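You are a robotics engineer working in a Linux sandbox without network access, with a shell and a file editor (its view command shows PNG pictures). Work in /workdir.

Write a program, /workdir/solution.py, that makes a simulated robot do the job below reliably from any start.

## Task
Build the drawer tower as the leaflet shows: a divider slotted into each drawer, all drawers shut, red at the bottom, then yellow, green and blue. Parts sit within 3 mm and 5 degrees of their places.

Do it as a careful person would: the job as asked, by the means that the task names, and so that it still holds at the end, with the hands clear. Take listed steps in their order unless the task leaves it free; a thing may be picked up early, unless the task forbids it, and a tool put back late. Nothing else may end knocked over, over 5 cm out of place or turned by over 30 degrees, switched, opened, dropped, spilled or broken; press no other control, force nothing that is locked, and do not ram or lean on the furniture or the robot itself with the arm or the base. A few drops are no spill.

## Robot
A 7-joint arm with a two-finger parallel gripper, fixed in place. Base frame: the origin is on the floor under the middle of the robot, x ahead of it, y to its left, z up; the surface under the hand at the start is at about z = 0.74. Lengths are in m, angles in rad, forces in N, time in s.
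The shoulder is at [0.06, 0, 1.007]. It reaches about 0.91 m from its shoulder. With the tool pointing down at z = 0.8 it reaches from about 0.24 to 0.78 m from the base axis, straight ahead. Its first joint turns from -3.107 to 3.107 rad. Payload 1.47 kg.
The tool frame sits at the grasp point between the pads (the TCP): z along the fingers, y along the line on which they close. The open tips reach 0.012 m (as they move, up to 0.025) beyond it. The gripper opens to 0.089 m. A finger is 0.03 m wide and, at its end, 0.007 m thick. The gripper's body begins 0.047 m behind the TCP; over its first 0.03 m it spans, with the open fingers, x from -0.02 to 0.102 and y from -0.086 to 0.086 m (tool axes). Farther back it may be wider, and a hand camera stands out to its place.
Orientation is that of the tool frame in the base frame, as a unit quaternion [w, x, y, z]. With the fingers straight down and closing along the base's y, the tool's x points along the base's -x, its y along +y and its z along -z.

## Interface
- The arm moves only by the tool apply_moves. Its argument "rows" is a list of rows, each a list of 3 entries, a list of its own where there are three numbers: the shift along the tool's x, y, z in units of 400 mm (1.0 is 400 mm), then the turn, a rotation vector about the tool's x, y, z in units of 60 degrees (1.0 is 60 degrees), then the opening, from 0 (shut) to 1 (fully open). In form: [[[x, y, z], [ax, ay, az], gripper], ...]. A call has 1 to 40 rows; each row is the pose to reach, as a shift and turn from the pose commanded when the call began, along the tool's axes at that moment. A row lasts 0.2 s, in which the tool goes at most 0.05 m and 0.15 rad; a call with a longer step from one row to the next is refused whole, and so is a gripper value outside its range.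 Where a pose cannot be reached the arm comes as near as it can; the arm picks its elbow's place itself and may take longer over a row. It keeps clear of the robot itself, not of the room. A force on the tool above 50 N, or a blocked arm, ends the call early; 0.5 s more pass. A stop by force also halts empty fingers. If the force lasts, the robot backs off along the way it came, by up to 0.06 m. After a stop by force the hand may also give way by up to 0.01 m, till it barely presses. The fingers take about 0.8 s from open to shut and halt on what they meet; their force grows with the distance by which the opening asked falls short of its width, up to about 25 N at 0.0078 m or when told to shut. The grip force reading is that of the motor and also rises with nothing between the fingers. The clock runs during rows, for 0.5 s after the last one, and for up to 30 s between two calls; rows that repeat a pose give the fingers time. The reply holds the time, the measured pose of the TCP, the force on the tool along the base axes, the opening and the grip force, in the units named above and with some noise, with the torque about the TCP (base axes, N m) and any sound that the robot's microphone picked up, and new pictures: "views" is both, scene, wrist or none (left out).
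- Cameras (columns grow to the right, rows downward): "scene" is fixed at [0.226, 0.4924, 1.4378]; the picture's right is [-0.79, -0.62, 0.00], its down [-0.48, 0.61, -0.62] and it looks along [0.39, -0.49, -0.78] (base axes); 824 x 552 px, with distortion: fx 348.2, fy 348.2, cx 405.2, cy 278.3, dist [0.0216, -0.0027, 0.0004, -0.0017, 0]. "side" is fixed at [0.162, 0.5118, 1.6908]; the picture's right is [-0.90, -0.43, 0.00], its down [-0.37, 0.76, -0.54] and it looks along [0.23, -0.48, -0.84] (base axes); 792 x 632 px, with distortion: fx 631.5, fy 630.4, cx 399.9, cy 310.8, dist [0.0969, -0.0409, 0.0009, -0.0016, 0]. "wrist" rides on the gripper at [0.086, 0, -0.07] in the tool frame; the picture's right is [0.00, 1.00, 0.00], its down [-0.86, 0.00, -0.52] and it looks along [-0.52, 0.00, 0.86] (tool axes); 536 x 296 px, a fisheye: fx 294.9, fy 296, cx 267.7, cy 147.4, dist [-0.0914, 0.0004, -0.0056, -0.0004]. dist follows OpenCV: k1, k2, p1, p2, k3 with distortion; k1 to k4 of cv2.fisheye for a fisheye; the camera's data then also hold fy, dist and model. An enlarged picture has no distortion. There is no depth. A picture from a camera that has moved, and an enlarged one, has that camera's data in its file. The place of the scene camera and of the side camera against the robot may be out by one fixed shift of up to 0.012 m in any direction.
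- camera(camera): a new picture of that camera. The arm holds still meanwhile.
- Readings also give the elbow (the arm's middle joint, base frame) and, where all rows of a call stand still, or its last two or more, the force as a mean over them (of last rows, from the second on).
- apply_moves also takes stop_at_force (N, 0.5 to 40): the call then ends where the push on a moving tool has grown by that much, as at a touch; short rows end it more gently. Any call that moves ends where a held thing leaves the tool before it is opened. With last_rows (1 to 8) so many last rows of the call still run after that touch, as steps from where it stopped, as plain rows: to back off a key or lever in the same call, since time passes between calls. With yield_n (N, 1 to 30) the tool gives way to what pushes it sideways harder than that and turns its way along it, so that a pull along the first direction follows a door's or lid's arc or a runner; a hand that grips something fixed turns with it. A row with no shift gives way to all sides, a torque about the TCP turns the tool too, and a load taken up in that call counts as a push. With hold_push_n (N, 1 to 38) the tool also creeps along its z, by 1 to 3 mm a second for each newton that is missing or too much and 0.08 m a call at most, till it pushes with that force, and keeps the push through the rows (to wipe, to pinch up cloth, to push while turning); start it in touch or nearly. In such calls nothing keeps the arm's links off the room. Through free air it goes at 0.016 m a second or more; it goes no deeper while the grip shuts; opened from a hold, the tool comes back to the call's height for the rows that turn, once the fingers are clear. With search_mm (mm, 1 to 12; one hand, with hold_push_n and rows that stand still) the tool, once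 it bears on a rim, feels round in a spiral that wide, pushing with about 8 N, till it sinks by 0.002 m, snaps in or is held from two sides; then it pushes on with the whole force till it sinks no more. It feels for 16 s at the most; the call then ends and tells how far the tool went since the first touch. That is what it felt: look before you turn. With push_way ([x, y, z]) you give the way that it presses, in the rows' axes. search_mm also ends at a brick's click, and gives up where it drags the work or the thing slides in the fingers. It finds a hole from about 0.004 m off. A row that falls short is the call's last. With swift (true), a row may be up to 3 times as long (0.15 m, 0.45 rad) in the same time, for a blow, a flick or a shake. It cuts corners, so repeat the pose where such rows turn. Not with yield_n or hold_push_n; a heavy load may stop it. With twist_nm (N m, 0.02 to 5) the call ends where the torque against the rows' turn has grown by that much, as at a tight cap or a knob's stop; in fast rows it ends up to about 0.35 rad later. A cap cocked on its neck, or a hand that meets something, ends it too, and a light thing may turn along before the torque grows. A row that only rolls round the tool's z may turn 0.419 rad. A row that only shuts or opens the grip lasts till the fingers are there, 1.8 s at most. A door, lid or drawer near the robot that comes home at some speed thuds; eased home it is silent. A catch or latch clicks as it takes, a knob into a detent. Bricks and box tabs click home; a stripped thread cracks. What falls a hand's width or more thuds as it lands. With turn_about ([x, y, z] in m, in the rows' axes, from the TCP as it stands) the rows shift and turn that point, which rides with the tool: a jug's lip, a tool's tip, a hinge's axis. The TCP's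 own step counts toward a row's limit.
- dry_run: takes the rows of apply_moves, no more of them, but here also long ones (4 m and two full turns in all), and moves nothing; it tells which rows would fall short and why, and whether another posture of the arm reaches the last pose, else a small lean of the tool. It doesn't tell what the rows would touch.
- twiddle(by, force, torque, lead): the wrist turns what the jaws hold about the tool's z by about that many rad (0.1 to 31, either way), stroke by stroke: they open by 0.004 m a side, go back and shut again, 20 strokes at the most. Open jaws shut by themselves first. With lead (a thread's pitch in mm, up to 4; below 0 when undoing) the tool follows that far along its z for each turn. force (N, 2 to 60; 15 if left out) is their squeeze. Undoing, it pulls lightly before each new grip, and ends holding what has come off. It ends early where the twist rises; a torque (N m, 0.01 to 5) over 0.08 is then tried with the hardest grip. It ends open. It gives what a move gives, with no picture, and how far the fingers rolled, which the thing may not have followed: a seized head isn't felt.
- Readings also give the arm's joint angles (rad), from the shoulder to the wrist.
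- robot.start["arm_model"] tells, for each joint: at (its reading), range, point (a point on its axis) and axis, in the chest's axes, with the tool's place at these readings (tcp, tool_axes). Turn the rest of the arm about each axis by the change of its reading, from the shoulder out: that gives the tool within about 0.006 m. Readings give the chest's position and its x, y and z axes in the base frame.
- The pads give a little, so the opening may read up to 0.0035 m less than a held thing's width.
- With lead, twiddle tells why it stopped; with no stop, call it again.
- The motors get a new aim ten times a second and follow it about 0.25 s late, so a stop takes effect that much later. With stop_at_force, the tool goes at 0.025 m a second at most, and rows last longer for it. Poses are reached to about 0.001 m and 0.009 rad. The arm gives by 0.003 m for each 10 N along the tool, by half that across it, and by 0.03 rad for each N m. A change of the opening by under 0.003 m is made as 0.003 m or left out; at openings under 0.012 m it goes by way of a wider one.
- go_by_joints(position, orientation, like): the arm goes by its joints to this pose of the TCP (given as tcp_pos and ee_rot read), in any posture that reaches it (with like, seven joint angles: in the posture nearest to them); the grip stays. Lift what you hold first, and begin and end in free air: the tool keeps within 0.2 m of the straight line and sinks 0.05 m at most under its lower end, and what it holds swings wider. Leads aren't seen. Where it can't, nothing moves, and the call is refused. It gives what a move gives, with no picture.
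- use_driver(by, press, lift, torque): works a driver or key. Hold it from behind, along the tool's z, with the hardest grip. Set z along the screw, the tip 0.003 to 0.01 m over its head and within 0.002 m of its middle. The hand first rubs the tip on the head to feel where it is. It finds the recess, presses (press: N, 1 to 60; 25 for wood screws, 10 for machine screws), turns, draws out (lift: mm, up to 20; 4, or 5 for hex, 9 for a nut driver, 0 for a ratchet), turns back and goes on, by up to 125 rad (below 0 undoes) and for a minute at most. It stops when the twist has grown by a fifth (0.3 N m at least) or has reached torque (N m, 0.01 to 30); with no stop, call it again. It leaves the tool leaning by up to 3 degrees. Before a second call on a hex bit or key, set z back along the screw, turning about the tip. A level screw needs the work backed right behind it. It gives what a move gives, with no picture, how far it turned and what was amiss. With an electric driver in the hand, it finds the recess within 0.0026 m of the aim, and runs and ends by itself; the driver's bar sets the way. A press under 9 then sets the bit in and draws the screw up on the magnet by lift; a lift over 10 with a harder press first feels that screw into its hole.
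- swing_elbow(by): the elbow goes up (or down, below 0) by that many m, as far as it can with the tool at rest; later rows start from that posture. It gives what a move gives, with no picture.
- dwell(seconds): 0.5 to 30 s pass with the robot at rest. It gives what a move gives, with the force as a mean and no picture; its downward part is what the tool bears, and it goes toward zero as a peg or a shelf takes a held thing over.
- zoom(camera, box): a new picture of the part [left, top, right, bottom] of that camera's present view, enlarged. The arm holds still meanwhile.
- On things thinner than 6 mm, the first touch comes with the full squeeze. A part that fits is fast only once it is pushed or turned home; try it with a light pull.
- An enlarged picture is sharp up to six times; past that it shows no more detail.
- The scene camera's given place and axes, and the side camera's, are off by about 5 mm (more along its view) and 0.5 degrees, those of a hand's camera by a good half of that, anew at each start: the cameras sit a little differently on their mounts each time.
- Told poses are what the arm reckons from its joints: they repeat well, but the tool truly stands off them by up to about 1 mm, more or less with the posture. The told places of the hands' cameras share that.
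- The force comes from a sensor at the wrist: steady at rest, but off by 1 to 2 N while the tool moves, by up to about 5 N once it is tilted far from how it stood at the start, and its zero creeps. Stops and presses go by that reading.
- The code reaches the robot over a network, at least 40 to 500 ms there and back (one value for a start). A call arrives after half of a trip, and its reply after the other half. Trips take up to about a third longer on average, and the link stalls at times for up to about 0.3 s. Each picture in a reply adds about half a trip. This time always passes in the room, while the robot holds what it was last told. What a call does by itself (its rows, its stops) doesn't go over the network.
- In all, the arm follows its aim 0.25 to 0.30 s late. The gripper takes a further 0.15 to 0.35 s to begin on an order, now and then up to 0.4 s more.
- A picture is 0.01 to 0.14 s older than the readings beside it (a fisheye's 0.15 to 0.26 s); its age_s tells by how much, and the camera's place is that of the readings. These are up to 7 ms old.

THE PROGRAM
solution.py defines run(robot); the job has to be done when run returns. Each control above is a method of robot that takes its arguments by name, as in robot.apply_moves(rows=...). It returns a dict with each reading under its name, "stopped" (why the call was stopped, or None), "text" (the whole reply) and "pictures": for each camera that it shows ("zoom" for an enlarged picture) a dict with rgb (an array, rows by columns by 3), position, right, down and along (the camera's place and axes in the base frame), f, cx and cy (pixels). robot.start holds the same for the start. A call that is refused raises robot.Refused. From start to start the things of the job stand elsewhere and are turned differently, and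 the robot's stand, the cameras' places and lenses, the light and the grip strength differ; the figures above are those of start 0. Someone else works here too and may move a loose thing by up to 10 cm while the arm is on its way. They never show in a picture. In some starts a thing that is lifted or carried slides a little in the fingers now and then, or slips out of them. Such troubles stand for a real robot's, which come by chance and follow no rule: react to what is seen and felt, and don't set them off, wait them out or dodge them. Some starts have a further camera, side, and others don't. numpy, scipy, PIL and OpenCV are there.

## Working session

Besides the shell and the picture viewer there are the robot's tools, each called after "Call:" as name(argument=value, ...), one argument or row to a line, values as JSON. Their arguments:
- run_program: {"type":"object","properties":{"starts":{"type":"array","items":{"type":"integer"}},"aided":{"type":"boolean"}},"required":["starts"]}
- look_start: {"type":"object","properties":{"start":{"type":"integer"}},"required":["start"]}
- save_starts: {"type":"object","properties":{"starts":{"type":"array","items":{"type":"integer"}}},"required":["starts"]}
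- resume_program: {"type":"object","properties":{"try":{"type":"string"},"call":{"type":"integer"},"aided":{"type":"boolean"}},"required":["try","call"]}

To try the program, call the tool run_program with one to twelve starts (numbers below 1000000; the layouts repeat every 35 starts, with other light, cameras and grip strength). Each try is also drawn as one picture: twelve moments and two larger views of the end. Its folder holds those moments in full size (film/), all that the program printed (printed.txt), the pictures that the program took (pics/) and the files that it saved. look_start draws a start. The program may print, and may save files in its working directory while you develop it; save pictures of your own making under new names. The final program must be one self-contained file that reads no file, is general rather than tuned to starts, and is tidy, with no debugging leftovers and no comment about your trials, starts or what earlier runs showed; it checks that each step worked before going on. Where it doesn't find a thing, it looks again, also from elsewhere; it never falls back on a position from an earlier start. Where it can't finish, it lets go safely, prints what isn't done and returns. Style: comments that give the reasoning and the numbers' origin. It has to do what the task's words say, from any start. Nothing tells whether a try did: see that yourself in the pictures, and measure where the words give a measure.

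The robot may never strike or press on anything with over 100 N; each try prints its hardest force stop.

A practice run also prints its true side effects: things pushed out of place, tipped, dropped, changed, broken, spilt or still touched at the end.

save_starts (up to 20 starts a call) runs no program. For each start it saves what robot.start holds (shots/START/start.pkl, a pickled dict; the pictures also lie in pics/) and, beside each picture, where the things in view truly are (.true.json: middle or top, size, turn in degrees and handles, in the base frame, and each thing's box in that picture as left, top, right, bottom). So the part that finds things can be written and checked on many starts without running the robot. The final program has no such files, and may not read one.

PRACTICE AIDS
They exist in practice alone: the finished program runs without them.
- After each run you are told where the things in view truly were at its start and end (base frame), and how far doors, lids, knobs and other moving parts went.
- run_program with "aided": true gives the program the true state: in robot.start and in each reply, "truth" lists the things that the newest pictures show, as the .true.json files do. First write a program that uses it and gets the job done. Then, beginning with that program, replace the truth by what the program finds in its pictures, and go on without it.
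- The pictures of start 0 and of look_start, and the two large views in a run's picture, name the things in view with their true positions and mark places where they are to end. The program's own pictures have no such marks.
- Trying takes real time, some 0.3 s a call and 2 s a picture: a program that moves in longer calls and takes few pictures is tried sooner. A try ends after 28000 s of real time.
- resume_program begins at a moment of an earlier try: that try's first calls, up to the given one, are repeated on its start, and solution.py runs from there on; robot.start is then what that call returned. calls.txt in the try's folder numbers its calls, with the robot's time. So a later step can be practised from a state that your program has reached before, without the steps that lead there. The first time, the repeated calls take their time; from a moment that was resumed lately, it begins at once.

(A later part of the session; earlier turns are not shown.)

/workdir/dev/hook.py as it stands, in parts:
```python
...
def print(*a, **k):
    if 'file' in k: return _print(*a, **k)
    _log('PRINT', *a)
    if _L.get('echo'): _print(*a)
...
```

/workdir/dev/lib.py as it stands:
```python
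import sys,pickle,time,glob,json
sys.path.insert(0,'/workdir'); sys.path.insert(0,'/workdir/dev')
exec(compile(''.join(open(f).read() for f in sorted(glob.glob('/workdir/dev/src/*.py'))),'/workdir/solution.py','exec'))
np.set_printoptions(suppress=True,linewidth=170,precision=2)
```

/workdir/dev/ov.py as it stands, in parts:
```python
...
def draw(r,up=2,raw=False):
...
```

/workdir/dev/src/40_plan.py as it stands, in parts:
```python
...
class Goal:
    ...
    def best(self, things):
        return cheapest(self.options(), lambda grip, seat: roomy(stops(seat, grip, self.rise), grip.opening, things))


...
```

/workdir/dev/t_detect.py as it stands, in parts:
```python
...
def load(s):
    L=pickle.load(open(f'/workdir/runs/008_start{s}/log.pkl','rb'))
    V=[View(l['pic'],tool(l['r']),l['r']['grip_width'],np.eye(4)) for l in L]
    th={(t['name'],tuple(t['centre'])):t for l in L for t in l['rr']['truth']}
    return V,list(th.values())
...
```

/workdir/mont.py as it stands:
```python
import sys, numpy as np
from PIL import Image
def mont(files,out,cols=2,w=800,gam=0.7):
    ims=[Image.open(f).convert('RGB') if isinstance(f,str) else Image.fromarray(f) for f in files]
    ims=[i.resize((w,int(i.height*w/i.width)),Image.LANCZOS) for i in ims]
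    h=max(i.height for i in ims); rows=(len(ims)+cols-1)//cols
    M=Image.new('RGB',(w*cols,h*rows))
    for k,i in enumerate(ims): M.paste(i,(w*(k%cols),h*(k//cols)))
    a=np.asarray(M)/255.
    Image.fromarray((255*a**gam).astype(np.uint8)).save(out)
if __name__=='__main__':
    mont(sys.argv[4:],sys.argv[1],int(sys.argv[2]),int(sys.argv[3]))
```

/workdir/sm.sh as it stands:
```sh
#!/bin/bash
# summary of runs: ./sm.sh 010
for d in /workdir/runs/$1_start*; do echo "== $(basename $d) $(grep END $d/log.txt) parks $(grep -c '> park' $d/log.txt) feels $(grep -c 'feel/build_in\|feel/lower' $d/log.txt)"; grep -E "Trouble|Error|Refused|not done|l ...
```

Call:
run_program(
  starts=[6,7,9,2,8,10],
)

```text
start 6: the program ran to its end; ended at 810 s after 453 calls; force stops 0; side effects: none; picture: runs/012_start6/film.png
truly, at the start (base frame, m): weighted foot plate middle [0.639, -0.017, 0.749], turned 63.0 degrees; tier frame middle [0.471, 0.061, 0.763], turned -104.0 degrees; red stacking drawer middle [0.627, -0.286, 0.757], turned -82.0 degrees; black divider middle [0.426, -0.432, 0.758], turned -73.0 degrees; tier frame middle [0.652, 0.14, 0.763], turned 7.0 degrees; yellow stacking drawer middle [0.461, -0.112, 0.757], turned -102.0 degrees; black divider middle [0.461, -0.422, 0.758], turned -73.0 degrees; tier frame middle [0.475, 0.325, 0.763], turned 96.0 degrees; green stacking drawer middle [0.656, -0.16, 0.757], turned -83.0 degrees; black divider middle [0.495, -0.411, 0.758], turned -73.0 degrees; tier frame middle [0.663, 0.328, 0.763], turned 155.0 degrees; blue stacking drawer middle [0.45, -0.237, 0.757], turned 90.0 degrees; black divider middle [0.53, -0.401, 0.758], turned -73.0 degrees; tower top cover middle [0.716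, -0.444, 0.754], turned 141.0 degrees; divider block middle [0.478, -0.417, 0.746], turned -73.0 degrees
truly, at the end (base frame, m): weighted foot plate middle [0.639, -0.017, 0.749], turned 63.0 degrees; tier frame middle [0.639, -0.017, 0.775], turned -117.0 degrees; red stacking drawer middle [0.627, -0.009, 0.772], turned -117.0 degrees; black divider middle [0.638, -0.015, 0.892], turned 63.0 degrees; tier frame middle [0.639, -0.017, 0.815], turned -117.0 degrees; yellow stacking drawer middle [0.627, -0.01, 0.812], turned -117.0 degrees; black divider middle [0.639, -0.015, 0.852], turned 63.0 degrees; tier frame middle [0.639, -0.017, 0.855], turned -117.0 degrees; green stacking drawer middle [0.628, -0.01, 0.852], turned -117.0 degrees; black divider middle [0.639, -0.015, 0.812], turned 63.0 degrees; tier frame middle [0.639, -0.017, 0.895], turned -117.0 degrees; blue stacking drawer middle [0.627, -0.01, 0.892], turned -117.0 degrees; black divider middle [0.639, -0.015, 0.772], turned 63.0 degrees; tower top cover middle [0.639, -0.016, 0.926], turned -117.0 degrees
truly, parts that move: door lever turns from 0 (shut) to 40 (open) degrees: -0 at the start, -0 to -0 on the way, -0 at the end

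start 7: the program ran to its end; ended at 818 s after 387 calls; force stops 0; side effects: none; picture: runs/012_start7/film.png
truly, at the start (base frame, m): weighted foot plate middle [0.535, -0.008, 0.749], turned 80.0 degrees; tier frame middle [0.339, 0.128, 0.763], turned -152.0 degrees; red stacking drawer middle [0.591, -0.309, 0.757], turned -89.0 degrees; black divider middle [0.314, -0.42, 0.758], turned -95.0 degrees; tier frame middle [0.583, 0.143, 0.763], turned -75.0 degrees; yellow stacking drawer middle [0.368, -0.049, 0.757], turned -3.0 degrees; black divider middle [0.35, -0.423, 0.758], turned -95.0 degrees; tier frame middle [0.365, 0.346, 0.763], turned -98.0 degrees; green stacking drawer middle [0.532, -0.162, 0.757], turned -85.0 degrees; black divider middle [0.386, -0.426, 0.758], turned -95.0 degrees; tier frame middle [0.653, 0.307, 0.763], turned -40.0 degrees; blue stacking drawer middle [0.352, -0.278, 0.757], turned -109.0 degrees; black divider middle [0.422, -0.429, 0.758], turned -95.0 degrees; tower top cover middle [0.61, -0.47, 0.754], turned -127.0 degrees; divider block middle [0.368, -0.424, 0.746], turned -95.0 degrees
truly, at the end (base frame, m): weighted foot plate middle [0.535, -0.008, 0.749], turned 80.0 degrees; tier frame middle [0.535, -0.009, 0.775], turned -100.0 degrees; red stacking drawer middle [0.523, -0.007, 0.772], turned -100.0 degrees; black divider middle [0.316, -0.42, 0.758], turned -95.0 degrees; tier frame middle [0.536, -0.009, 0.815], turned -100.0 degrees; yellow stacking drawer middle [0.523, -0.007, 0.812], turned -100.0 degrees; black divider middle [0.536, -0.01, 0.852], turned 80.0 degrees; tier frame middle [0.536, -0.009, 0.855], turned -100.0 degrees; green stacking drawer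 middle [0.523, -0.007, 0.852], turned -100.0 degrees; black divider middle [0.536, -0.01, 0.772], turned 80.0 degrees; tier frame middle [0.536, -0.01, 0.895], turned -100.0 degrees; blue stacking drawer middle [0.522, -0.007, 0.892], turned -100.0 degrees; black divider middle [0.536, -0.01, 0.812], turned 80.0 degrees; tower top cover middle [0.61, -0.47, 0.754], turned -127.0 degrees; drawer tower leaflet middle [0.789, -0.057, 0.873], turned -90.0 degrees

start 9: the program ran to its end; ended at 337 s after 184 calls; force stops 0; side effects: none; picture: runs/012_start9/film.png
truly, at the start (base frame, m): weighted foot plate middle [0.708, -0.09, 0.749], turned -74.0 degrees; tier frame middle [0.488, -0.062, 0.763], turned 92.0 degrees; red stacking drawer middle [0.721, -0.357, 0.757], turned -86.0 degrees; black divider middle [0.47, -0.456, 0.758], turned -106.0 degrees; tier frame middle [0.634, 0.095, 0.763], turned 177.0 degrees; yellow stacking drawer middle [0.504, -0.215, 0.757], turned -85.0 degrees; black divider middle [0.505, -0.465, 0.758], turned -106.0 degrees; tier frame middle [0.542, 0.266, 0.763], turned -25.0 degrees; green stacking drawer middle [0.671, -0.22, 0.757], turned -94.0 degrees; black divider middle [0.539, -0.475, 0.758], turned -106.0 degrees; tier frame middle [0.717, 0.247, 0.763], turned -166.0 degrees; blue stacking drawer middle [0.539, -0.337, 0.757], turned -97.0 degrees; black divider middle [0.574, -0.484, 0.758], turned -106.0 degrees; tower top cover middle [0.735, -0.505, 0.754], turned -102.0 degrees
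truly, at the end (base frame, m): weighted foot plate middle [0.71, -0.093, 0.749], turned -70.0 degrees; tier frame middle [0.709, -0.087, 0.782], turned -74.0 degrees; red stacking drawer middle [0.721, -0.357, 0.757], turned -86.0 degrees; black divider middle [0.47, -0.456, 0.758], turned -106.0 degrees; tier frame middle [0.634, 0.095, 0.763], turned 177.0 degrees; yellow stacking drawer middle [0.504, -0.215, 0.757], turned -85.0 degrees; black divider middle [0.505, -0.465, 0.758], turned -106.0 degrees; tier frame middle [0.542, 0.266, 0.763], turned -25.0 degrees; green stacking drawer middle [0.671, -0.22, 0.757], turned -94.0 degrees; black divider middle [0.539, -0.475, 0.758], turned -106.0 degrees; tier frame middle [0.717, 0.247, 0.763], turned -166.0 degrees; blue stacking drawer middle [0.539, -0.337, 0.757], turned -97.0 degrees; black divider middle [0.574, -0.484, 0.758], turned -106.0 degrees; tower top cover middle [0.735, -0.505, 0.754], turned -102.0 degrees
truly, parts that move: door lever turns from 0 (shut) to 40 (open) degrees: -0 at the start, -0 to -0 on the way, -0 at the end

start 2: the program ran to its end; ended at 756 s after 428 calls; force stops 0; side effects: none; picture: runs/012_start2/film.png
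truly, at the start (base frame, m): weighted foot plate middle [0.705, -0.071, 0.749], turned -116.0 degrees; tier frame middle [0.478, 0.067, 0.763], turned -58.0 degrees; red stacking drawer middle [0.712, -0.38, 0.757], turned 164.0 degrees; black divider middle [0.474, -0.455, 0.758], turned -90.0 degrees; tier frame middle [0.678, 0.07, 0.763], turned -95.0 degrees; yellow stacking drawer middle [0.504, -0.185, 0.757], turned -108.0 degrees; black divider middle [0.51, -0.455, 0.758], turned -90.0 degrees; tier frame middle [0.546, 0.299, 0.763], turned -92.0 degrees; green stacking drawer middle [0.714, -0.219, 0.757], turned -98.0 degrees; black divider middle [0.546, -0.455, 0.758], turned -90.0 degrees; tier frame middle [0.733, 0.212, 0.763], turned 93.0 degrees; blue stacking drawer middle [0.527, -0.321, 0.757], turned -79.0 degrees; black divider middle [0.582, -0.455, 0.758], turned -90.0 degrees; tower top cover middle [0.732, -0.553, 0.754], turned 125.0 degrees
truly, at the end (base frame, m): weighted foot plate middle [0.705, -0.071, 0.749], turned -116.0 degrees; tier frame middle [0.705, -0.071, 0.815], turned -116.0 degrees; red stacking drawer middle [0.692, -0.065, 0.772], turned -116.0 degrees; black divider middle [0.705, -0.071, 0.892], turned -117.0 degrees; tier frame middle [0.704, -0.071, 0.775], turned -116.0 degrees; yellow stacking drawer middle [0.692, -0.065, 0.812], turned -116.0 degrees; black divider middle [0.705, -0.071, 0.812], turned 64.0 degrees; tier frame middle [0.705, -0.071, 0.855], turned -116.0 degrees; green stacking drawer middle [0.693, -0.065, 0.852], turned -116.0 degrees; black divider middle [0.704, -0.07, 0.772], turned 64.0 degrees; tier frame middle [0.705, -0.071, 0.895], turned -116.0 degrees; blue stacking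 drawer middle [0.693, -0.065, 0.892], turned -116.0 degrees; black divider middle [0.706, -0.07, 0.852], turned 64.0 degrees; tower top cover middle [0.705, -0.071, 0.926], turned -116.0 degrees
truly, parts that move: door lever turns from 0 (shut) to 40 (open) degrees: -0 at the start, -0 to -0 on the way, -0 at the end

start 8: the program ran to its end; ended at 750 s after 373 calls; force stops 0; side effects: none; picture: runs/012_start8/film.png
truly, at the start (base frame, m): weighted foot plate middle [0.589, -0.034, 0.749], turned 79.0 degrees; tier frame middle [0.62, 0.139, 0.763], turned 46.0 degrees; red stacking drawer middle [0.779, -0.339, 0.757], turned -40.0 degrees; black divider middle [0.5, -0.446, 0.758], turned -94.0 degrees; tier frame middle [0.791, 0.037, 0.763], turned 88.0 degrees; yellow stacking drawer middle [0.544, -0.165, 0.757], turned -82.0 degrees; black divider middle [0.536, -0.448, 0.758], turned -94.0 degrees; tier frame middle [0.538, 0.378, 0.763], turned -86.0 degrees; green stacking drawer middle [0.749, -0.185, 0.757], turned -93.0 degrees; black divider middle [0.572, -0.451, 0.758], turned -94.0 degrees; tier frame middle [0.707, 0.324, 0.763], turned 56.0 degrees; blue stacking drawer middle [0.587, -0.292, 0.757], turned -92.0 degrees; black divider middle [0.608, -0.453, 0.758], turned -94.0 degrees; tower top cover middle [0.724, -0.532, 0.754], turned -57.0 degrees; divider block middle [0.554, -0.45, 0.746], turned -94.0 degrees
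truly, at the end (base frame, m): weighted foot plate middle [0.589, -0.034, 0.749], turned 79.0 degrees; tier frame middle [0.59, -0.034, 0.775], turned -101.0 degrees; red stacking drawer middle [0.577, -0.032, 0.772], turned -101.0 degrees; black divider middle [0.59, -0.034, 0.772], turned 79.0 degrees; tier frame middle [0.59, -0.035, 0.815], turned -101.0 degrees; yellow stacking drawer middle [0.577, -0.031, 0.812], turned -101.0 degrees; black divider middle [0.59, -0.034, 0.812], turned 79.0 degrees; tier frame middle [0.59, -0.035, 0.855], turned -101.0 degrees; green stacking drawer middle [0.577, -0.032, 0.852], turned -101.0 degrees; black divider middle [0.59, -0.035, 0.852], turned 79.0 degrees; tier frame middle [0.59, -0.035, 0.895], turned -101.0 degrees; blue stacking drawer middle [0.577, -0.032, 0.892], turned -101.0 degrees; black divider middle [0.59, -0.034, 0.892], turned 79.0 degrees; tower top cover middle [0.59, -0.034, 0.926], turned -101.0 degrees
truly, parts that move: door lever turns from 0 (shut) to 40 (open) degrees: -0 at the start, -0 to -0 on the way, -0 at the end

start 10: the program ran to its end; ended at 611 s after 341 calls; force stops 0; side effects: none; picture: runs/012_start10/film.png
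truly, at the start (base frame, m): weighted foot plate middle [0.593, 0.07, 0.749], turned -33.0 degrees; tier frame middle [0.414, 0.184, 0.763], turned 147.0 degrees; red stacking drawer middle [0.599, -0.19, 0.757], turned -90.0 degrees; black divider middle [0.368, -0.372, 0.758], turned -57.0 degrees; tier frame middle [0.623, 0.216, 0.763], turned -91.0 degrees; yellow stacking drawer middle [0.426, -0.037, 0.757], turned 82.0 degrees; black divider middle [0.398, -0.352, 0.758], turned -57.0 degrees; tier frame middle [0.427, 0.405, 0.763], turned -95.0 degrees; green stacking drawer middle [0.607, -0.072, 0.757], turned -88.0 degrees; black divider middle [0.428, -0.333, 0.758], turned -57.0 degrees; tier frame middle [0.642, 0.389, 0.763], turned -135.0 degrees; blue stacking drawer middle [0.415, -0.175, 0.757], turned -113.0 degrees; black divider middle [0.459, -0.314, 0.758], turned -57.0 degrees; tower top cover middle [0.631, -0.363, 0.754], turned 130.0 degrees; divider block middle [0.413, -0.343, 0.746], turned -57.0 degrees
truly, at the end (base frame, m): weighted foot plate middle [0.593, 0.07, 0.749], turned -33.0 degrees; tier frame middle [0.593, 0.07, 0.855], turned 147.0 degrees; red stacking drawer middle [0.601, 0.081, 0.772], turned 147.0 degrees; black divider middle [0.592, 0.071, 0.892], turned -33.0 degrees; tier frame middle [0.593, 0.07, 0.775], turned 147.0 degrees; yellow stacking drawer middle [0.6, 0.081, 0.812], turned 147.0 degrees; black divider middle [0.593, 0.07, 0.852], turned -33.0 degrees; tier frame middle [0.593, 0.07, 0.895], turned 147.0 degrees; green stacking drawer middle [0.6, 0.081, 0.852], turned 147.0 degrees; black divider middle [0.593, 0.07, 0.812], turned -33.0 degrees; tier frame middle [0.593, 0.07, 0.815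], turned 147.0 degrees; blue stacking drawer middle [0.6, 0.082, 0.892], turned 147.0 degrees; black divider middle [0.594, 0.07, 0.772], turned -33.0 degrees; tower top cover middle [0.593, 0.07, 0.926], turned 147.0 degrees
```

```bash
cd /workdir; ./sm.sh 012; grep -A12 "> build_in" runs/012_start9/log.txt | cut -c1-150 | head -24; grep -B12 -m1 "Trouble" runs/012_start9/log.txt | cut -c1-150; grep "> sight\|w plate" runs/012_start9/log.txt | cut -c1-150
```

```text
== 012_start10 END 14 clock 610.8 cpu 58 parks 1 feels 13
== 012_start2 END 14 clock 755.7 cpu 74 parks 4 feels 21
  t=648 go/travel n=22 z=0.8490 err [  15.2  -61.8   -2.2   -2.7    1.4 -644.5] F [0.1, 0.7, 0.2] w 0.0 j3 0.36 j6 0.46 j7 -0.87 stopped in row 10: the held thing left the tool; the commanded pose is 
PRINT Trouble: a move was stopped: stopped in row 10: the held thing left the tool; the commanded pose is now the measured one
== 012_start6 END 14 clock 810.2 cpu 83 parks 1 feels 21
  t=229 go/pick n=9 z=0.8511 err [ 0.4  0.1  0.6  0.2 -2.8  5.2] F [-0.6, -0.2, 0.3] w 0.0 j3 0.66 j6 1.18 j7 -1.20 stopped in row 9: the held thing left the tool; the commanded pose is now the measur
PRINT Trouble: a move was stopped: stopped in row 9: the held thing left the tool; the commanded pose is now the measured one
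  t=567 go/travel n=39 z=0.9362 err [ 29.7 114.   -0.3   0.8  -5.  201.4] F [-0.4, 0.2, -0.4] w 0.0 j3 0.84 j6 1.22 j7 0.64 stopped in row 32: the held thing left the tool; the commanded pose is now t
PRINT Trouble: a move was stopped: stopped in row 32: the held thing left the tool; the commanded pose is now the measured one
== 012_start7 END 12 clock 817.6 cpu 76 parks 0 feels 11
PRINT Trouble: the fingers did not close on the yellow drawer
  t=462 go/travel n=23 z=0.8904 err [-28.1 160.   -5.7   1.5  -1.1  15.6] F [0.0, 0.6, 0.0] w 0.0 j3 1.54 j6 1.04 j7 0.86 stopped in row 13: the held thing left the tool; the commanded pose is now the
PRINT Trouble: a move was stopped: stopped in row 13: the held thing left the tool; the commanded pose is now the measured one
PRINT Trouble: the fingers did not close on the divider
== 012_start8 END 14 clock 750.3 cpu 62 parks 2 feels 15
== 012_start9 END 0 clock 336.7 cpu 70 parks 0 feels 13
PRINT Trouble: the frame does not go into its place
PRINT Trouble: the foot plate is not to be seen
PRINT Trouble: no way to take the frame to the tower
> build_in frame  cpu 35
  t=127 go/travel n=39 z=0.8180 err [-1.   2.6  1.4 -0.2 10.6 -5.1] F [-3.2, 2.3, 3.7] w 0.0035 j3 -0.12 j6 0.86 j7 2.54  
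    fit v[17] measure_load frame m=0.23 seen=0.45 f=191 d [ 1.1  1.9 -1.4 11.8 -0.  -0.4]
    fit v[17] measure_load frame m=0.50 seen=0.55 f=191 d [  1.1 -10.1  -8.3 100.   -0.2  -4.5]
  t=129 go/line n=3 z=0.8146 err [-0.2 -0.8 -0.2  4.2  0.1 -7.5] F [-0.3, 1.1, 0.0] w 0.0032 j3 -0.14 j6 1.04 j7 2.59  
    fit v[18] measure_load frame m=0.41 seen=0.57 f=282 d [ 1.   0.8 -1.4 32.4 -0.  -2.4]
    fit v[18] measure_load frame m=0.52 seen=0.57 f=282 d [ 1.   1.1 -3.8 40.7 -0.1 -4.1]
  t=130 go/line n=2 z=0.8155 err [ 1.3 -0.   0.5 -1.3 -5.  -1.4] F [1.4, 1.4, 0.3] w 0.0032 j3 -0.15 j6 1.11 j7 2.61  
  t=132 feel/lower n=4 z=0.8139 err [ 1.4 -0.2 11.9 -1.6 -3.  -7.3] F [2.3, 0.6, -0.7] w 0.0032 j3 -0.15 j6 1.11 j7 2.61 stopped in row 3: the force o
    fit v[19] measure_load frame m=0.51 seen=0.57 f=311 d [ 0.5  0.3 -1.4  2.6 -0.  -1.7]
    fit v[19] measure_load frame m=0.51 seen=0.57 f=311 d [ 0.5  0.3 -1.5  2.3 -0.  -1.6]
  t=133 go/line n=2 z=0.8203 err [-1.  -0.5  0.8 -3.3 -1.8  1. ] F [-0.1, -0.4, -1.0] w 0.0029 j3 -0.15 j6 1.13 j7 2.61  
    fit v[20] measure_load frame m=0.57 seen=0.58 f=317 d [ 0.5 -0.1 -2.9  0.4 -0.   0.9]
    fit v[38] measure_load frame m=0.56 seen=0.58 f=314 d [ 0.4 -0.1 -3.9  5.8 -0.   1.6]
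  t=180 go/line n=2 z=0.8191 err [-0.4  0.9 -0.2  1.4 -3.8  2.4] F [0.2, -0.3, -1.3] w 0.0029 j3 -0.18 j6 1.13 j7 2.60  
  t=182 feel/lower n=4 z=0.8168 err [-0.2  0.7 10.5  1.1 -1.8  2.4] F [0.5, 0.0, 0.0] w 0.0029 j3 -0.18 j6 1.13 j7 2.60 stopped in row 3: the force on
    fit v[39] measure_load frame m=0.58 seen=0.59 f=332 d [ 0.4  0.2 -0.7 -0.5  0.   1.4]
    fit v[39] measure_load frame m=0.58 seen=0.59 f=332 d [ 0.4  0.2 -0.7 -0.5  0.   1.5]
  t=183 go/line n=2 z=0.8228 err [ 0.1 -0.  -0.2  1.3 -3.3  2.2] F [0.3, -0.3, -1.0] w 0.0029 j3 -0.18 j6 1.13 j7 2.60  
    fit v[40] measure_load frame m=0.59 seen=0.58 f=336 d [ 0.8 -0.6 -0.4 -1.   0.   1.3]
    fit v[40] measure_load frame m=0.58 seen=0.58 f=336 d [ 0.8 -0.6 -0.4 -1.   0.   1.3]
  t=184 go/line n=2 z=0.8202 err [-0.1  0.4 -0.2  1.  -2.3  2.1] F [0.1, -0.4, -1.2] w 0.0029 j3 -0.18 j6 1.13 j7 2.60  
  t=186 feel/lower n=4 z=0.8161 err [ 0.6 -0.7  8.7  1.3 -4.3  2.1] F [0.9, -0.3, -0.3] w 0.0029 j3 -0.18 j6 1.12 j7 2.60 stopped in row 4: the force 
    fit v[41] measure_load frame m=0.57 seen=0.58 f=336 d [ 0.4  0.4  0.9 -1.   0.   0.5]
    fit v[41] measure_load frame m=0.57 seen=0.58 f=336 d [ 0.4  0.4  0.9 -1.   0.   0.4]
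PRINT Trouble: the frame does not go into its place
> sight frame   ('grip', array([45.6, -2. , 42.2]), np.float64(-0.15)) cpu 34
    fit v[14] w plate m=0.58 seen=0.53 f=469 d [ 0.1 -0.1  0.6  0.   0.   2. ]
```

```bash
cd /workdir; grep -B10 -m1 "> build_in" runs/012_start9/log.txt | cut -c1-150;  grep -m1 "  M " runs/012_start9/log.txt | cut -c1-200; cd dev;  OMP_NUM_THREADS=1 python3 ov.py 012_start9 14 16 17 18 20 41
```

```text
  t=102 grip/pick n=2 z=0.8167 err [-0.8 -0.5  0.4 -0.8  0.4  1.3] F [0.1, 0.0, -0.1] w 0.0176 j3 -0.17 j6 0.85 j7 2.50  
  t=110 go/travel n=33 z=0.8366 err [-0.5 -0.4 -0.2  2.7  0.2 -1.7] F [-0.1, -0.2, -0.6] w 0.0176 j3 0.44 j6 0.91 j7 0.01  
    fit v[15] pick frame m=0.64 seen=0.73 f=482 d [-0.5  0.1 -0.   0.   0.   0.9]
    fit v[15] pick frame m=0.55 seen=0.73 f=482 d [ 0.5 -0.1 -0.   0.   0.   0.7]
  t=111 go/line n=2 z=0.8222 err [ 0.5 -0.1  0.   2.7  0.2 -2.6] F [0.0, -0.3, -0.3] w 0.0176 j3 0.43 j6 0.87 j7 0.02  
  t=114 feel/pick n=11 z=0.7822 err [ 0.1  0.2  0.   2.7  0.2 -2.6] F [-0.1, -0.3, -0.2] w 0.0176 j3 0.40 j6 0.77 j7 0.07  
  t=115 grip/pick n=2 z=0.7822 err [ 0.   0.2  0.   2.7  0.2 -2.6] F [0.0, -0.3, -0.3] w 0.0029 j3 0.40 j6 0.77 j7 0.07  
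  t=118 go/pick n=8 z=0.8502 err [ 0.   0.1  0.   2.7  0.2 -2.6] F [0.0, -0.4, -1.0] w 0.0029 j3 0.43 j6 0.95 j7 -0.01  
    fit v[16] measure_load frame m=0.57 seen=0.41 f=192 d [-0.2 -0.4  0.2 -4.  -0.   3.3]
    fit v[16] measure_load frame m=0.57 seen=0.41 f=192 d [-0.2 -0.4  0.2 -4.  -0.   3.2]
> build_in frame  cpu 35
  M [-2.7  2.9 -5.2  2.1 -1.5  3.8] [('leaflet', [986.0, -120.8], -89.3), ('frame', [489.4, -62.4], 92.2), ('yellow drawer', [505.6, -215.6], -84.6), ('frame', [543.1, 266.1], -24.9), ('frame', [635.0
```

View /workdir/m1.png

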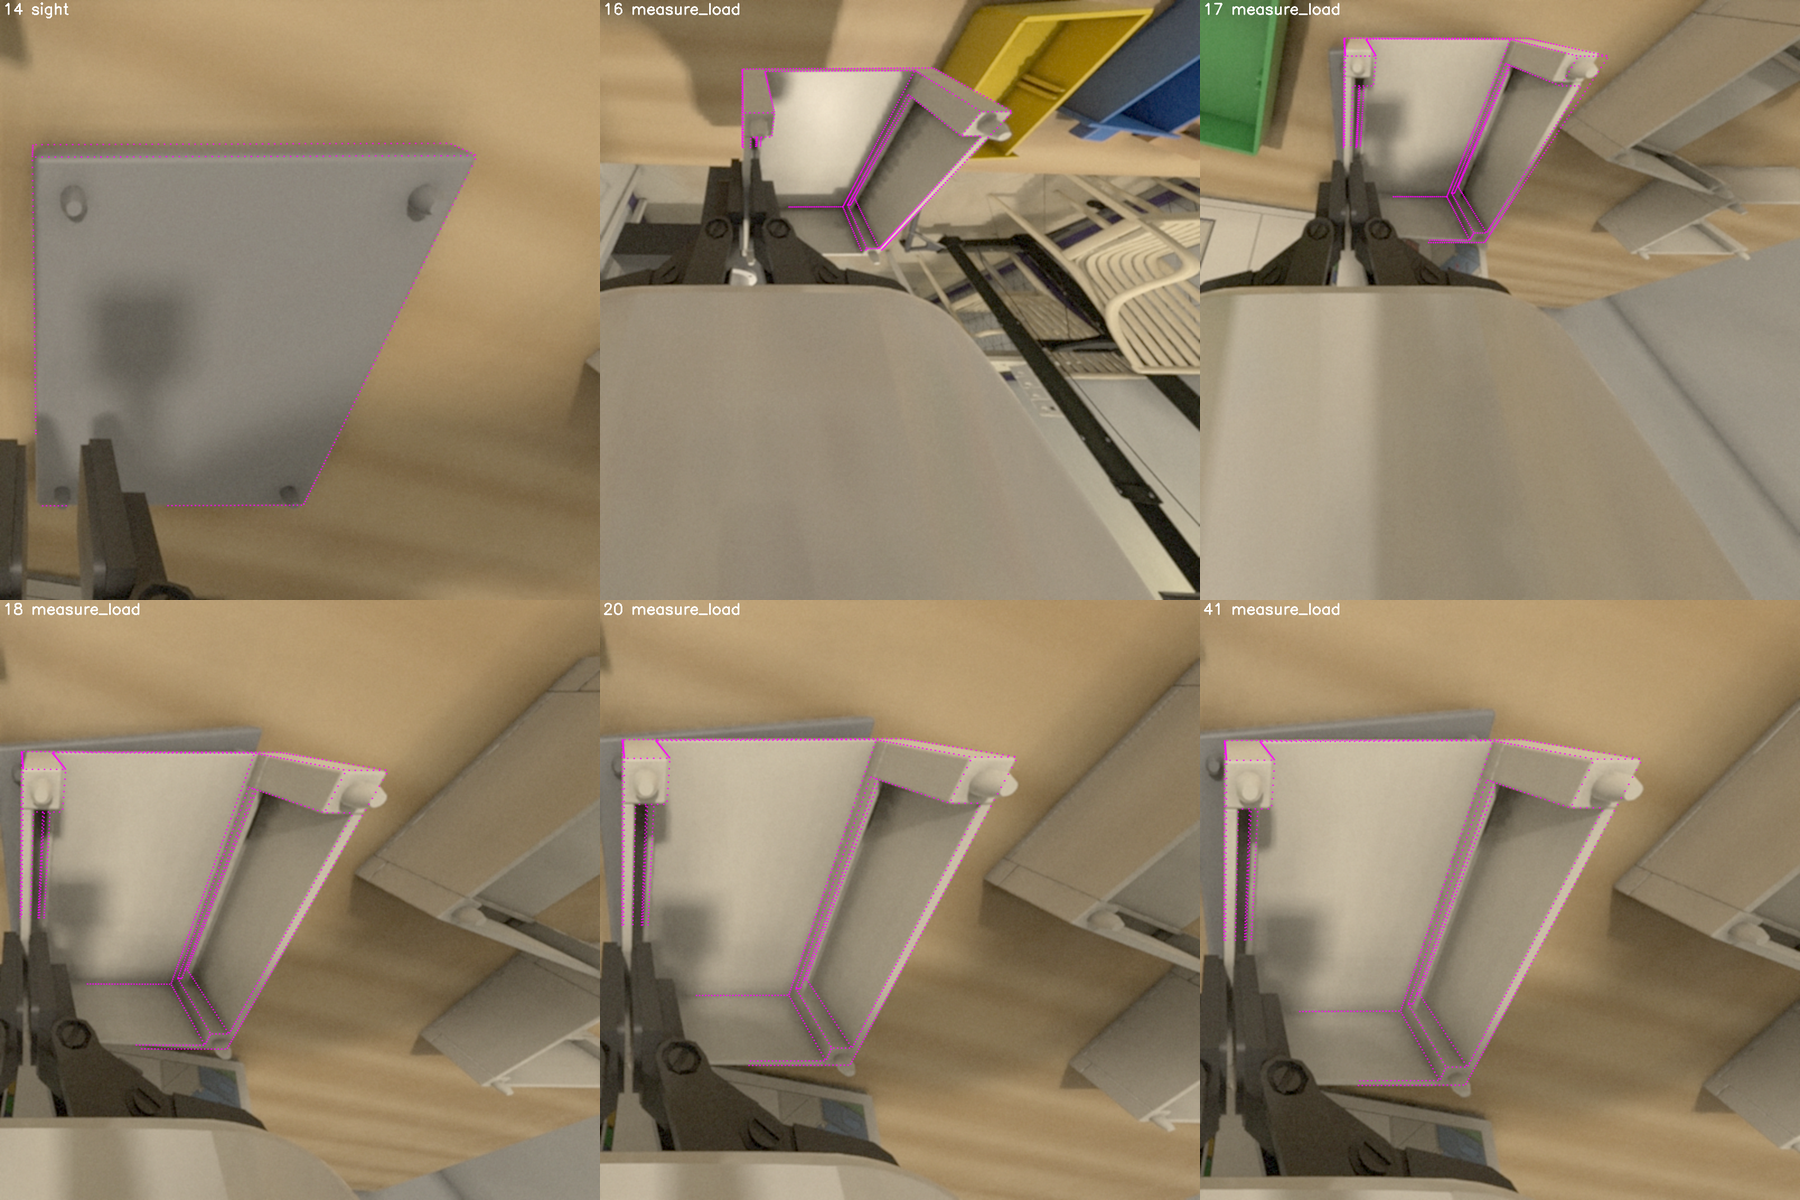

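```bash
cd /workdir; cat > dev/slides.py <<'E'
import sys,glob,re,numpy as np
for d in sorted(sum([glob.glob(f'/workdir/runs/{a}') for a in sys.argv[1:]],[])):
    L=open(d+'/log.txt').read().split('\n'); ctx=''; best={}
    for i,l in enumerate(L):
        if l.startswith('> '): ctx=l[:34]
        if l.startswith('> pick'): part=l.split("(")[0][7:]
        if ' t=' in l: mv=l[:34]
        if 'left the tool' in l: print(d[-11:],'OUT',part,ctx,l[:90])
        m=re.search(r'fit v\[(\d+)\] measure_load (\w+) m=(\S+).*d \[(.*)\]',l)
        if m and m[2]!='divider':
            v=np.array(m[4].split(),float); k=m[1]
            if k in best:
                if float(m[3])<best[k][0]+.03: v=best[k][1]
                if np.abs(v[:3]).max()>2.2 or np.abs(v[3:]).max()>20: print(d[-11:],'slide',part,ctx,mv,k,v)
            best[k]=(float(m[3]),v)
E
python3 dev/slides.py '011*' '012*' | grep -v start9 | cut -c1-190; grep -B8 "did not close" runs/012_start7/log.txt | cut -c1-150
```

```text
/012_start2 slide frame   > build_in frame  cpu 41   t=254 go/travel n=17 z=0.8564 er 46 [ -0.6  -0.6  -0.8 -22.7  -0.    1.6]
/012_start2 slide frame   > build_in frame  cpu 46   t=381 go/line n=2 z=0.8869 err [ 71 [-0.8  0.3  2.3 -5.2  0.   0.1]
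/012_start2 slide frame   > build_in frame  cpu 46   t=386 feel/lower n=2 z=0.8741 er 72 [-1.  -0.4 -2.3  6.   0.  -0.5]
/012_start2 slide frame   > pick frame  ('grip', array([-45.   t=498 go/pick n=8 z=0.8497 err [ 92 [ 0.6 -0.8  3.  -5.2 -0.  -1.6]
/012_start2 slide frame   > park  cpu 53   t=502 go/travel n=16 z=0.8472 er 93 [ -0.3  -2.1  -7.2 -46.7   0.   -3.2]
/012_start2 slide cover   > pick cover  ('grip', array([37.3   t=645 go/pick n=8 z=0.8491 err [ 117 [-0.7 -0.  -2.3 -0.  -3.4 -0.7]
/012_start2 OUT cover   > park  cpu 65   t=648 go/travel n=22 z=0.8490 err [  15.2  -61.8   -2.2   -2.7    1.4 -644.5] F [0.1, 0.
/012_start2 OUT cover   > park  cpu 65 PRINT Trouble: a move was stopped: stopped in row 10: the held thing left the tool; the co
/012_start6 OUT frame   > pick frame  ('grip', array([45.6   t=229 go/pick n=9 z=0.8511 err [ 0.4  0.1  0.6  0.2 -2.8  5.2] F [-0.6, -0.2, 0.3] w 0.0
/012_start6 OUT frame   > pick frame  ('grip', array([45.6 PRINT Trouble: a move was stopped: stopped in row 9: the held thing left the tool; the com
/012_start6 OUT frame   > build_in frame  cpu 61   t=567 go/travel n=39 z=0.9362 err [ 29.7 114.   -0.3   0.8  -5.  201.4] F [-0.4, 0.2, -0
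/012_start6 OUT frame   > build_in frame  cpu 61 PRINT Trouble: a move was stopped: stopped in row 32: the held thing left the tool; the co
/012_start7 slide yellow drawer   > build_in yellow drawer  cpu 49   t=368 go/travel n=27 z=0.8834 er 58 [ -0.1   0.3  -3.3 -41.6   0.    3.3]
/012_start7 OUT frame   > build_in frame  cpu 53   t=462 go/travel n=23 z=0.8904 err [-28.1 160.   -5.7   1.5  -1.1  15.6] F [0.0, 0.6, 0.0
/012_start7 OUT frame   > build_in frame  cpu 53 PRINT Trouble: a move was stopped: stopped in row 13: the held thing left the tool; the co
/012_start8 slide frame   > pick frame  ('grip', array([-2.    t=281 go/pick n=8 z=0.8510 err [ 41 [  0.5  -0.3  -8.1   0.  -11.8   3.6]
/012_start8 slide frame   > build_in frame  cpu 40   t=297 feel/lower n=4 z=0.8414 er 44 [-0.5  1.5  1.9 -0.  22.1  2.9]
/012_start8 slide yellow drawer   > build_in yellow drawer  cpu 42   t=327 go/travel n=14 z=0.8829 er 49 [ -0.3  -0.7  -3.9 -57.3   0.    1.9]
  t=271 go/travel n=23 z=0.8338 err [-0.7  0.3 -0.  -0.1 -2.8  1.6] F [0.0, -0.1, -0.1] w 0.038 j3 1.84 j6 1.06 j7 -1.15  
    fit v[44] pick drawer m=0.67 seen=0.48 f=650 d [0.6 0.1 0.  0.  0.  1.1]
    fit v[44] pick drawer m=0.47 seen=0.39 f=650 d [-0.6  0.6  0.   0.   0.   0.8]
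  t=273 go/line n=3 z=0.8072 err [-0.3 -0.5  0.2  0.   0.   0.5] F [0.4, -0.1, 0.0] w 0.038 j3 1.72 j6 0.98 j7 -1.12  
  t=275 feel/pick n=9 z=0.7725 err [-0.1  0.2  0.3  0.   0.  -0.9] F [0.0, -0.2, -0.1] w 0.038 j3 1.55 j6 0.87 j7 -1.07  
  t=277 grip/pick n=2 z=0.7725 err [-0.1  0.2  0.3  0.   0.  -0.9] F [0.0, 0.0, -0.1] w 0.0028 j3 1.55 j6 0.87 j7 -1.07  
  t=279 grip/let_go n=2 z=0.7725 err [-0.1  0.2  0.3  0.   0.  -0.9] F [0.1, -0.2, 0.0] w 0.038 j3 1.55 j6 0.87 j7 -1.07  
  t=281 go/line n=6 z=0.8174 err [-0.4  0.2  0.2  0.   0.   0.5] F [-0.1, 0.0, 0.0] w 0.038 j3 1.77 j6 1.00 j7 -1.14  
PRINT Trouble: the fingers did not close on the yellow drawer
--
  t=754 go/travel n=45 z=0.8342 err [ 0.8 -0.2 -0.8 -2.8  0.1 -1.8] F [0.2, -0.1, 0.1] w 0.0128 j3 1.94 j6 0.95 j7 -3.03  
    fit v[121] pick block m=0.67 seen=0.65 f=452 d [ 0.6 -0.4  0.   0.   0.  -2.4]
    fit v[121] pick block m=0.48 seen=0.65 f=452 d [-0.6  0.1  0.   0.   0.  -2.1]
  t=756 go/line n=3 z=0.8199 err [ 0.6  1.4  9.5 -2.8  0.1  0.7] F [0.2, -0.1, 0.2] w 0.0128 j3 1.94 j6 0.94 j7 -3.06  
  t=758 feel/pick n=8 z=0.8132 err [ 0.9  2.2 30.8 -6.9  4.5 -5. ] F [0.1, 0.2, -0.3] w 0.0128 j3 1.96 j6 0.93 j7 -3.06  
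  t=759 grip/pick n=2 z=0.8133 err [ 1.5  2.6 30.9 -7.   1.7 -2.2] F [0.1, -0.3, 0.1] w 0.0 j3 1.96 j6 0.93 j7 -3.06  
  t=761 grip/let_go n=2 z=0.8133 err [ 1.4  2.7 30.9 -7.   1.7 -2.2] F [0.2, -0.3, 0.1] w 0.0128 j3 1.96 j6 0.93 j7 -3.06  
  t=763 go/line n=6 z=0.8579 err [ 1.2  3.6 30.5 -7.   1.7 -2.2] F [0.1, -0.2, -0.2] w 0.0128 j3 1.84 j6 1.00 j7 -3.00  
PRINT Trouble: the fingers did not close on the divider
```

```bash
cd /workdir; grep "  M " runs/012_start7/log.txt | cut -c40-2000 | grep -o "('yellow drawer[^)]*)" ; for s in 2 6 7; do grep -A22 "PRINT Trouble: a move" runs/012_start$s/log.txt | grep "  M " | grep -o "('\(frame\|cover\)[^)]*)" | tr '\n' ' '; echo; done; cat > dev/a.py <<'E'
from ov import *
V=pickle.load(open('/workdir/runs/012_start7/views.pkl','rb'))
ims=[draw(V[44],1),draw(V[48],1,True)]
def after(d,n):
    V=pickle.load(open(f'/workdir/runs/{d}/views.pkl','rb')); s=[r['id'] for r in V if r['by']=='survey'][::10]; return V,s
V,s=after('012_start7',0); ims.append(draw(V[s[1]+4],1,True)); ims.append(draw(V[s[1]+5],1,True))
V,s=after('012_start6',0); ims+=[draw(V[k+5],1,True) for k in s]
V,s=after('012_start2',0); ims+=[draw(V[k+j],1,True) for k in s for j in (0,1)]
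mont(ims,'/workdir/m1.png',4,440,1)
E
cd dev; python3 a.py
```

```text
('yellow drawer', [367.3, -49.2], -3.0)
('yellow drawer', [400.1, -91.9], -3.0)
('yellow drawer', [522.5, -6.5], -99.6)
('yellow drawer', [522.5, -6.5], -99.6)
('frame', [704.3, -69.4], -115.8) ('frame', [703.9, -69.1], -115.9) ('frame', [704.6, -69.6], -116.3) ('frame', [705.1, -69.6], -116.3) ('cover', [714.2, -443.6], 159.6) 
('frame', [638.3, -14.9], -117.3) ('frame', [663.1, 329.5], 155.0) ('cover', [715.0, -441.6], 140.6) ('frame', [655.6, 142.0], 6.1) ('frame', [474.6, 325.8], 95.8) ('frame', [638.4, -14.6], -117.2) ('frame', [638.5, -15.2], -117.2) ('frame', [638.7, -15.0], -117.2) ('cover', [715.0, -441.9], 140.6) ('frame', [663.7, 158.7], -100.1) 
('frame', [534.7, -8.5], -99.8) ('frame', [535.4, -8.7], -99.7) ('frame', [482.1, 185.6], -104.0) ('frame', [652.9, 307.2], -40.3) ('cover', [613.3, -466.7], 53.1) 
```

View /workdir/m1.png

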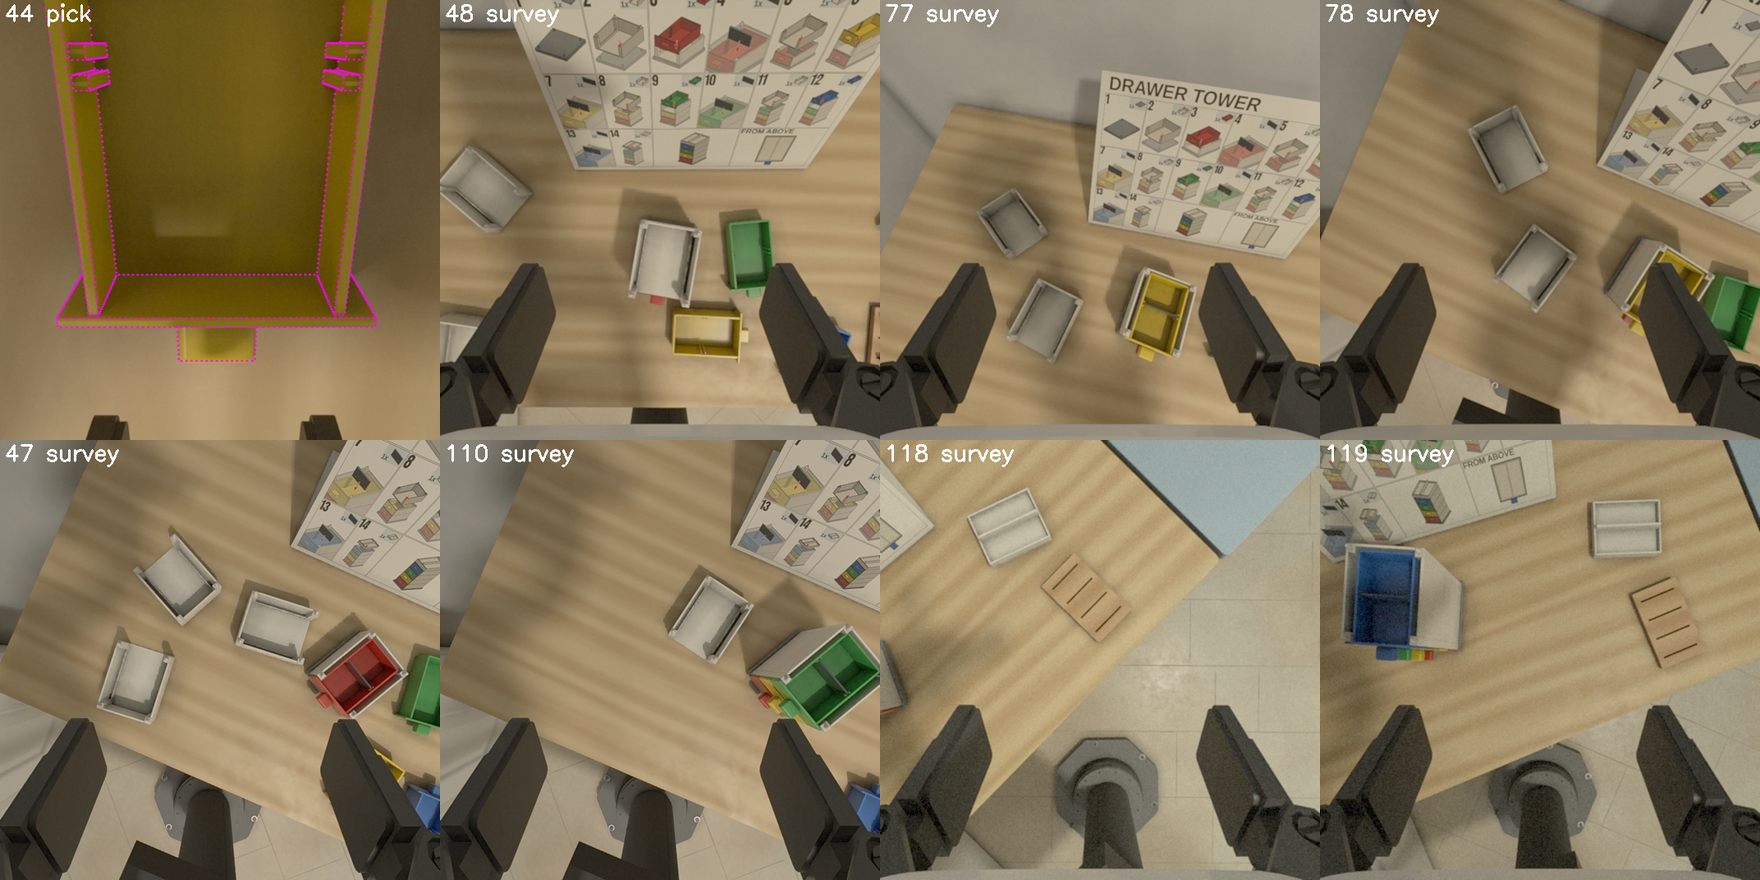

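```bash
cd /workdir; for d in runs/01[12]_start*; do echo -n "$d: "; awk '/^> /{ctx=$2" "$3} /feel\/lower/ && ctx=="build_in divider"{ sub(/.*err \[ */,""); split($0,a," +"); printf "%s ", a[3]}' $d/log.txt; echo; done; grep -h "measure_load divider" runs/012_start[27]/log.txt | awk 'NR%6==1' | cut -c1-110 | head -12; cat > dev/a.py <<'E'
from ov import *
ims=[]
for d in ('012_start7','012_start2'):
    V=pickle.load(open(f'/workdir/runs/{d}/views.pkl','rb'))
    c=[r for r in V if r['load'] and r['load'][0]=='divider']
    ims+=[draw(c[0],1,True),draw(c[1],1,True),draw(c[3],2)]
mont(ims,'/workdir/m1.png',3,536,1)
E
cd dev; python3 a.py
```

```text
runs/011_start1: 2.9 2.7 3.1 3.1 
runs/011_start3: 3.3 3.4 3.4 3.8 
runs/011_start5: 2.8 2.7 
runs/012_start10: 2.7 3.3 3. 2.8 
runs/012_start2: 32.8 33.1 2.5 2.5 35.6 5.5 5.5 2.4 
runs/012_start6: 33.2 33.4 3.2 33.1 33.4 3.3 33.5 3.2 33.5 33.5 3.4 
runs/012_start7: 3.1 2.8 2.4 
runs/012_start8: 2.8 4.9 4.9 3. 3. 
runs/012_start9: 
    fit v[34] measure_load divider m=0.83 seen=0.25 f=806 d [ 0.1 -1.   0.6 -0.  -0.  -0.1]
    fit v[37] measure_load divider m=0.70 seen=0.26 f=806 d [ 0.2 -0.1 -0.4 -0.  -2.1 -2.1]
    fit v[40] measure_load divider m=0.69 seen=0.25 f=806 d [-0.7  0.3  0.1 -0.   1.4 -1.3]
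    fit v[63] measure_load divider m=0.82 seen=0.24 f=806 d [-1.5 -0.1  0.6  0.   3.5 -1. ]
    fit v[84] measure_load divider m=0.82 seen=0.26 f=783 d [ 0.1 -0.5  0.5  0.  -2.9  1.2]
    fit v[87] measure_load divider m=0.78 seen=0.27 f=783 d [-0.4  0.1 -0.3 -0.   0.4 -0.8]
    fit v[111] measure_load divider m=0.88 seen=0.26 f=783 d [-0.7 -0.5  0.1  0.   4.  -1.5]
    fit v[114] measure_load divider m=0.68 seen=0.07 f=783 d [-0.2 -0.1  0.2 -0.  -2.8 -0.2]
    fit v[33] measure_load divider m=0.81 seen=0.19 f=806 d [-0.   1.  -0.1 -0.   3.   1.1]
    fit v[66] measure_load divider m=0.85 seen=0.19 f=807 d [-0.5  0.8  0.1 -0.   6.1  0.8]
    fit v[100] measure_load divider m=0.90 seen=0.20 f=806 d [-0.5 -0.7  0.1  0.   6.1 -0.7]
    fit v[103] measure_load divider m=0.73 seen=0.03 f=806 d [ 0.   0.9  0.1  0.  -1.1  0.9]
```

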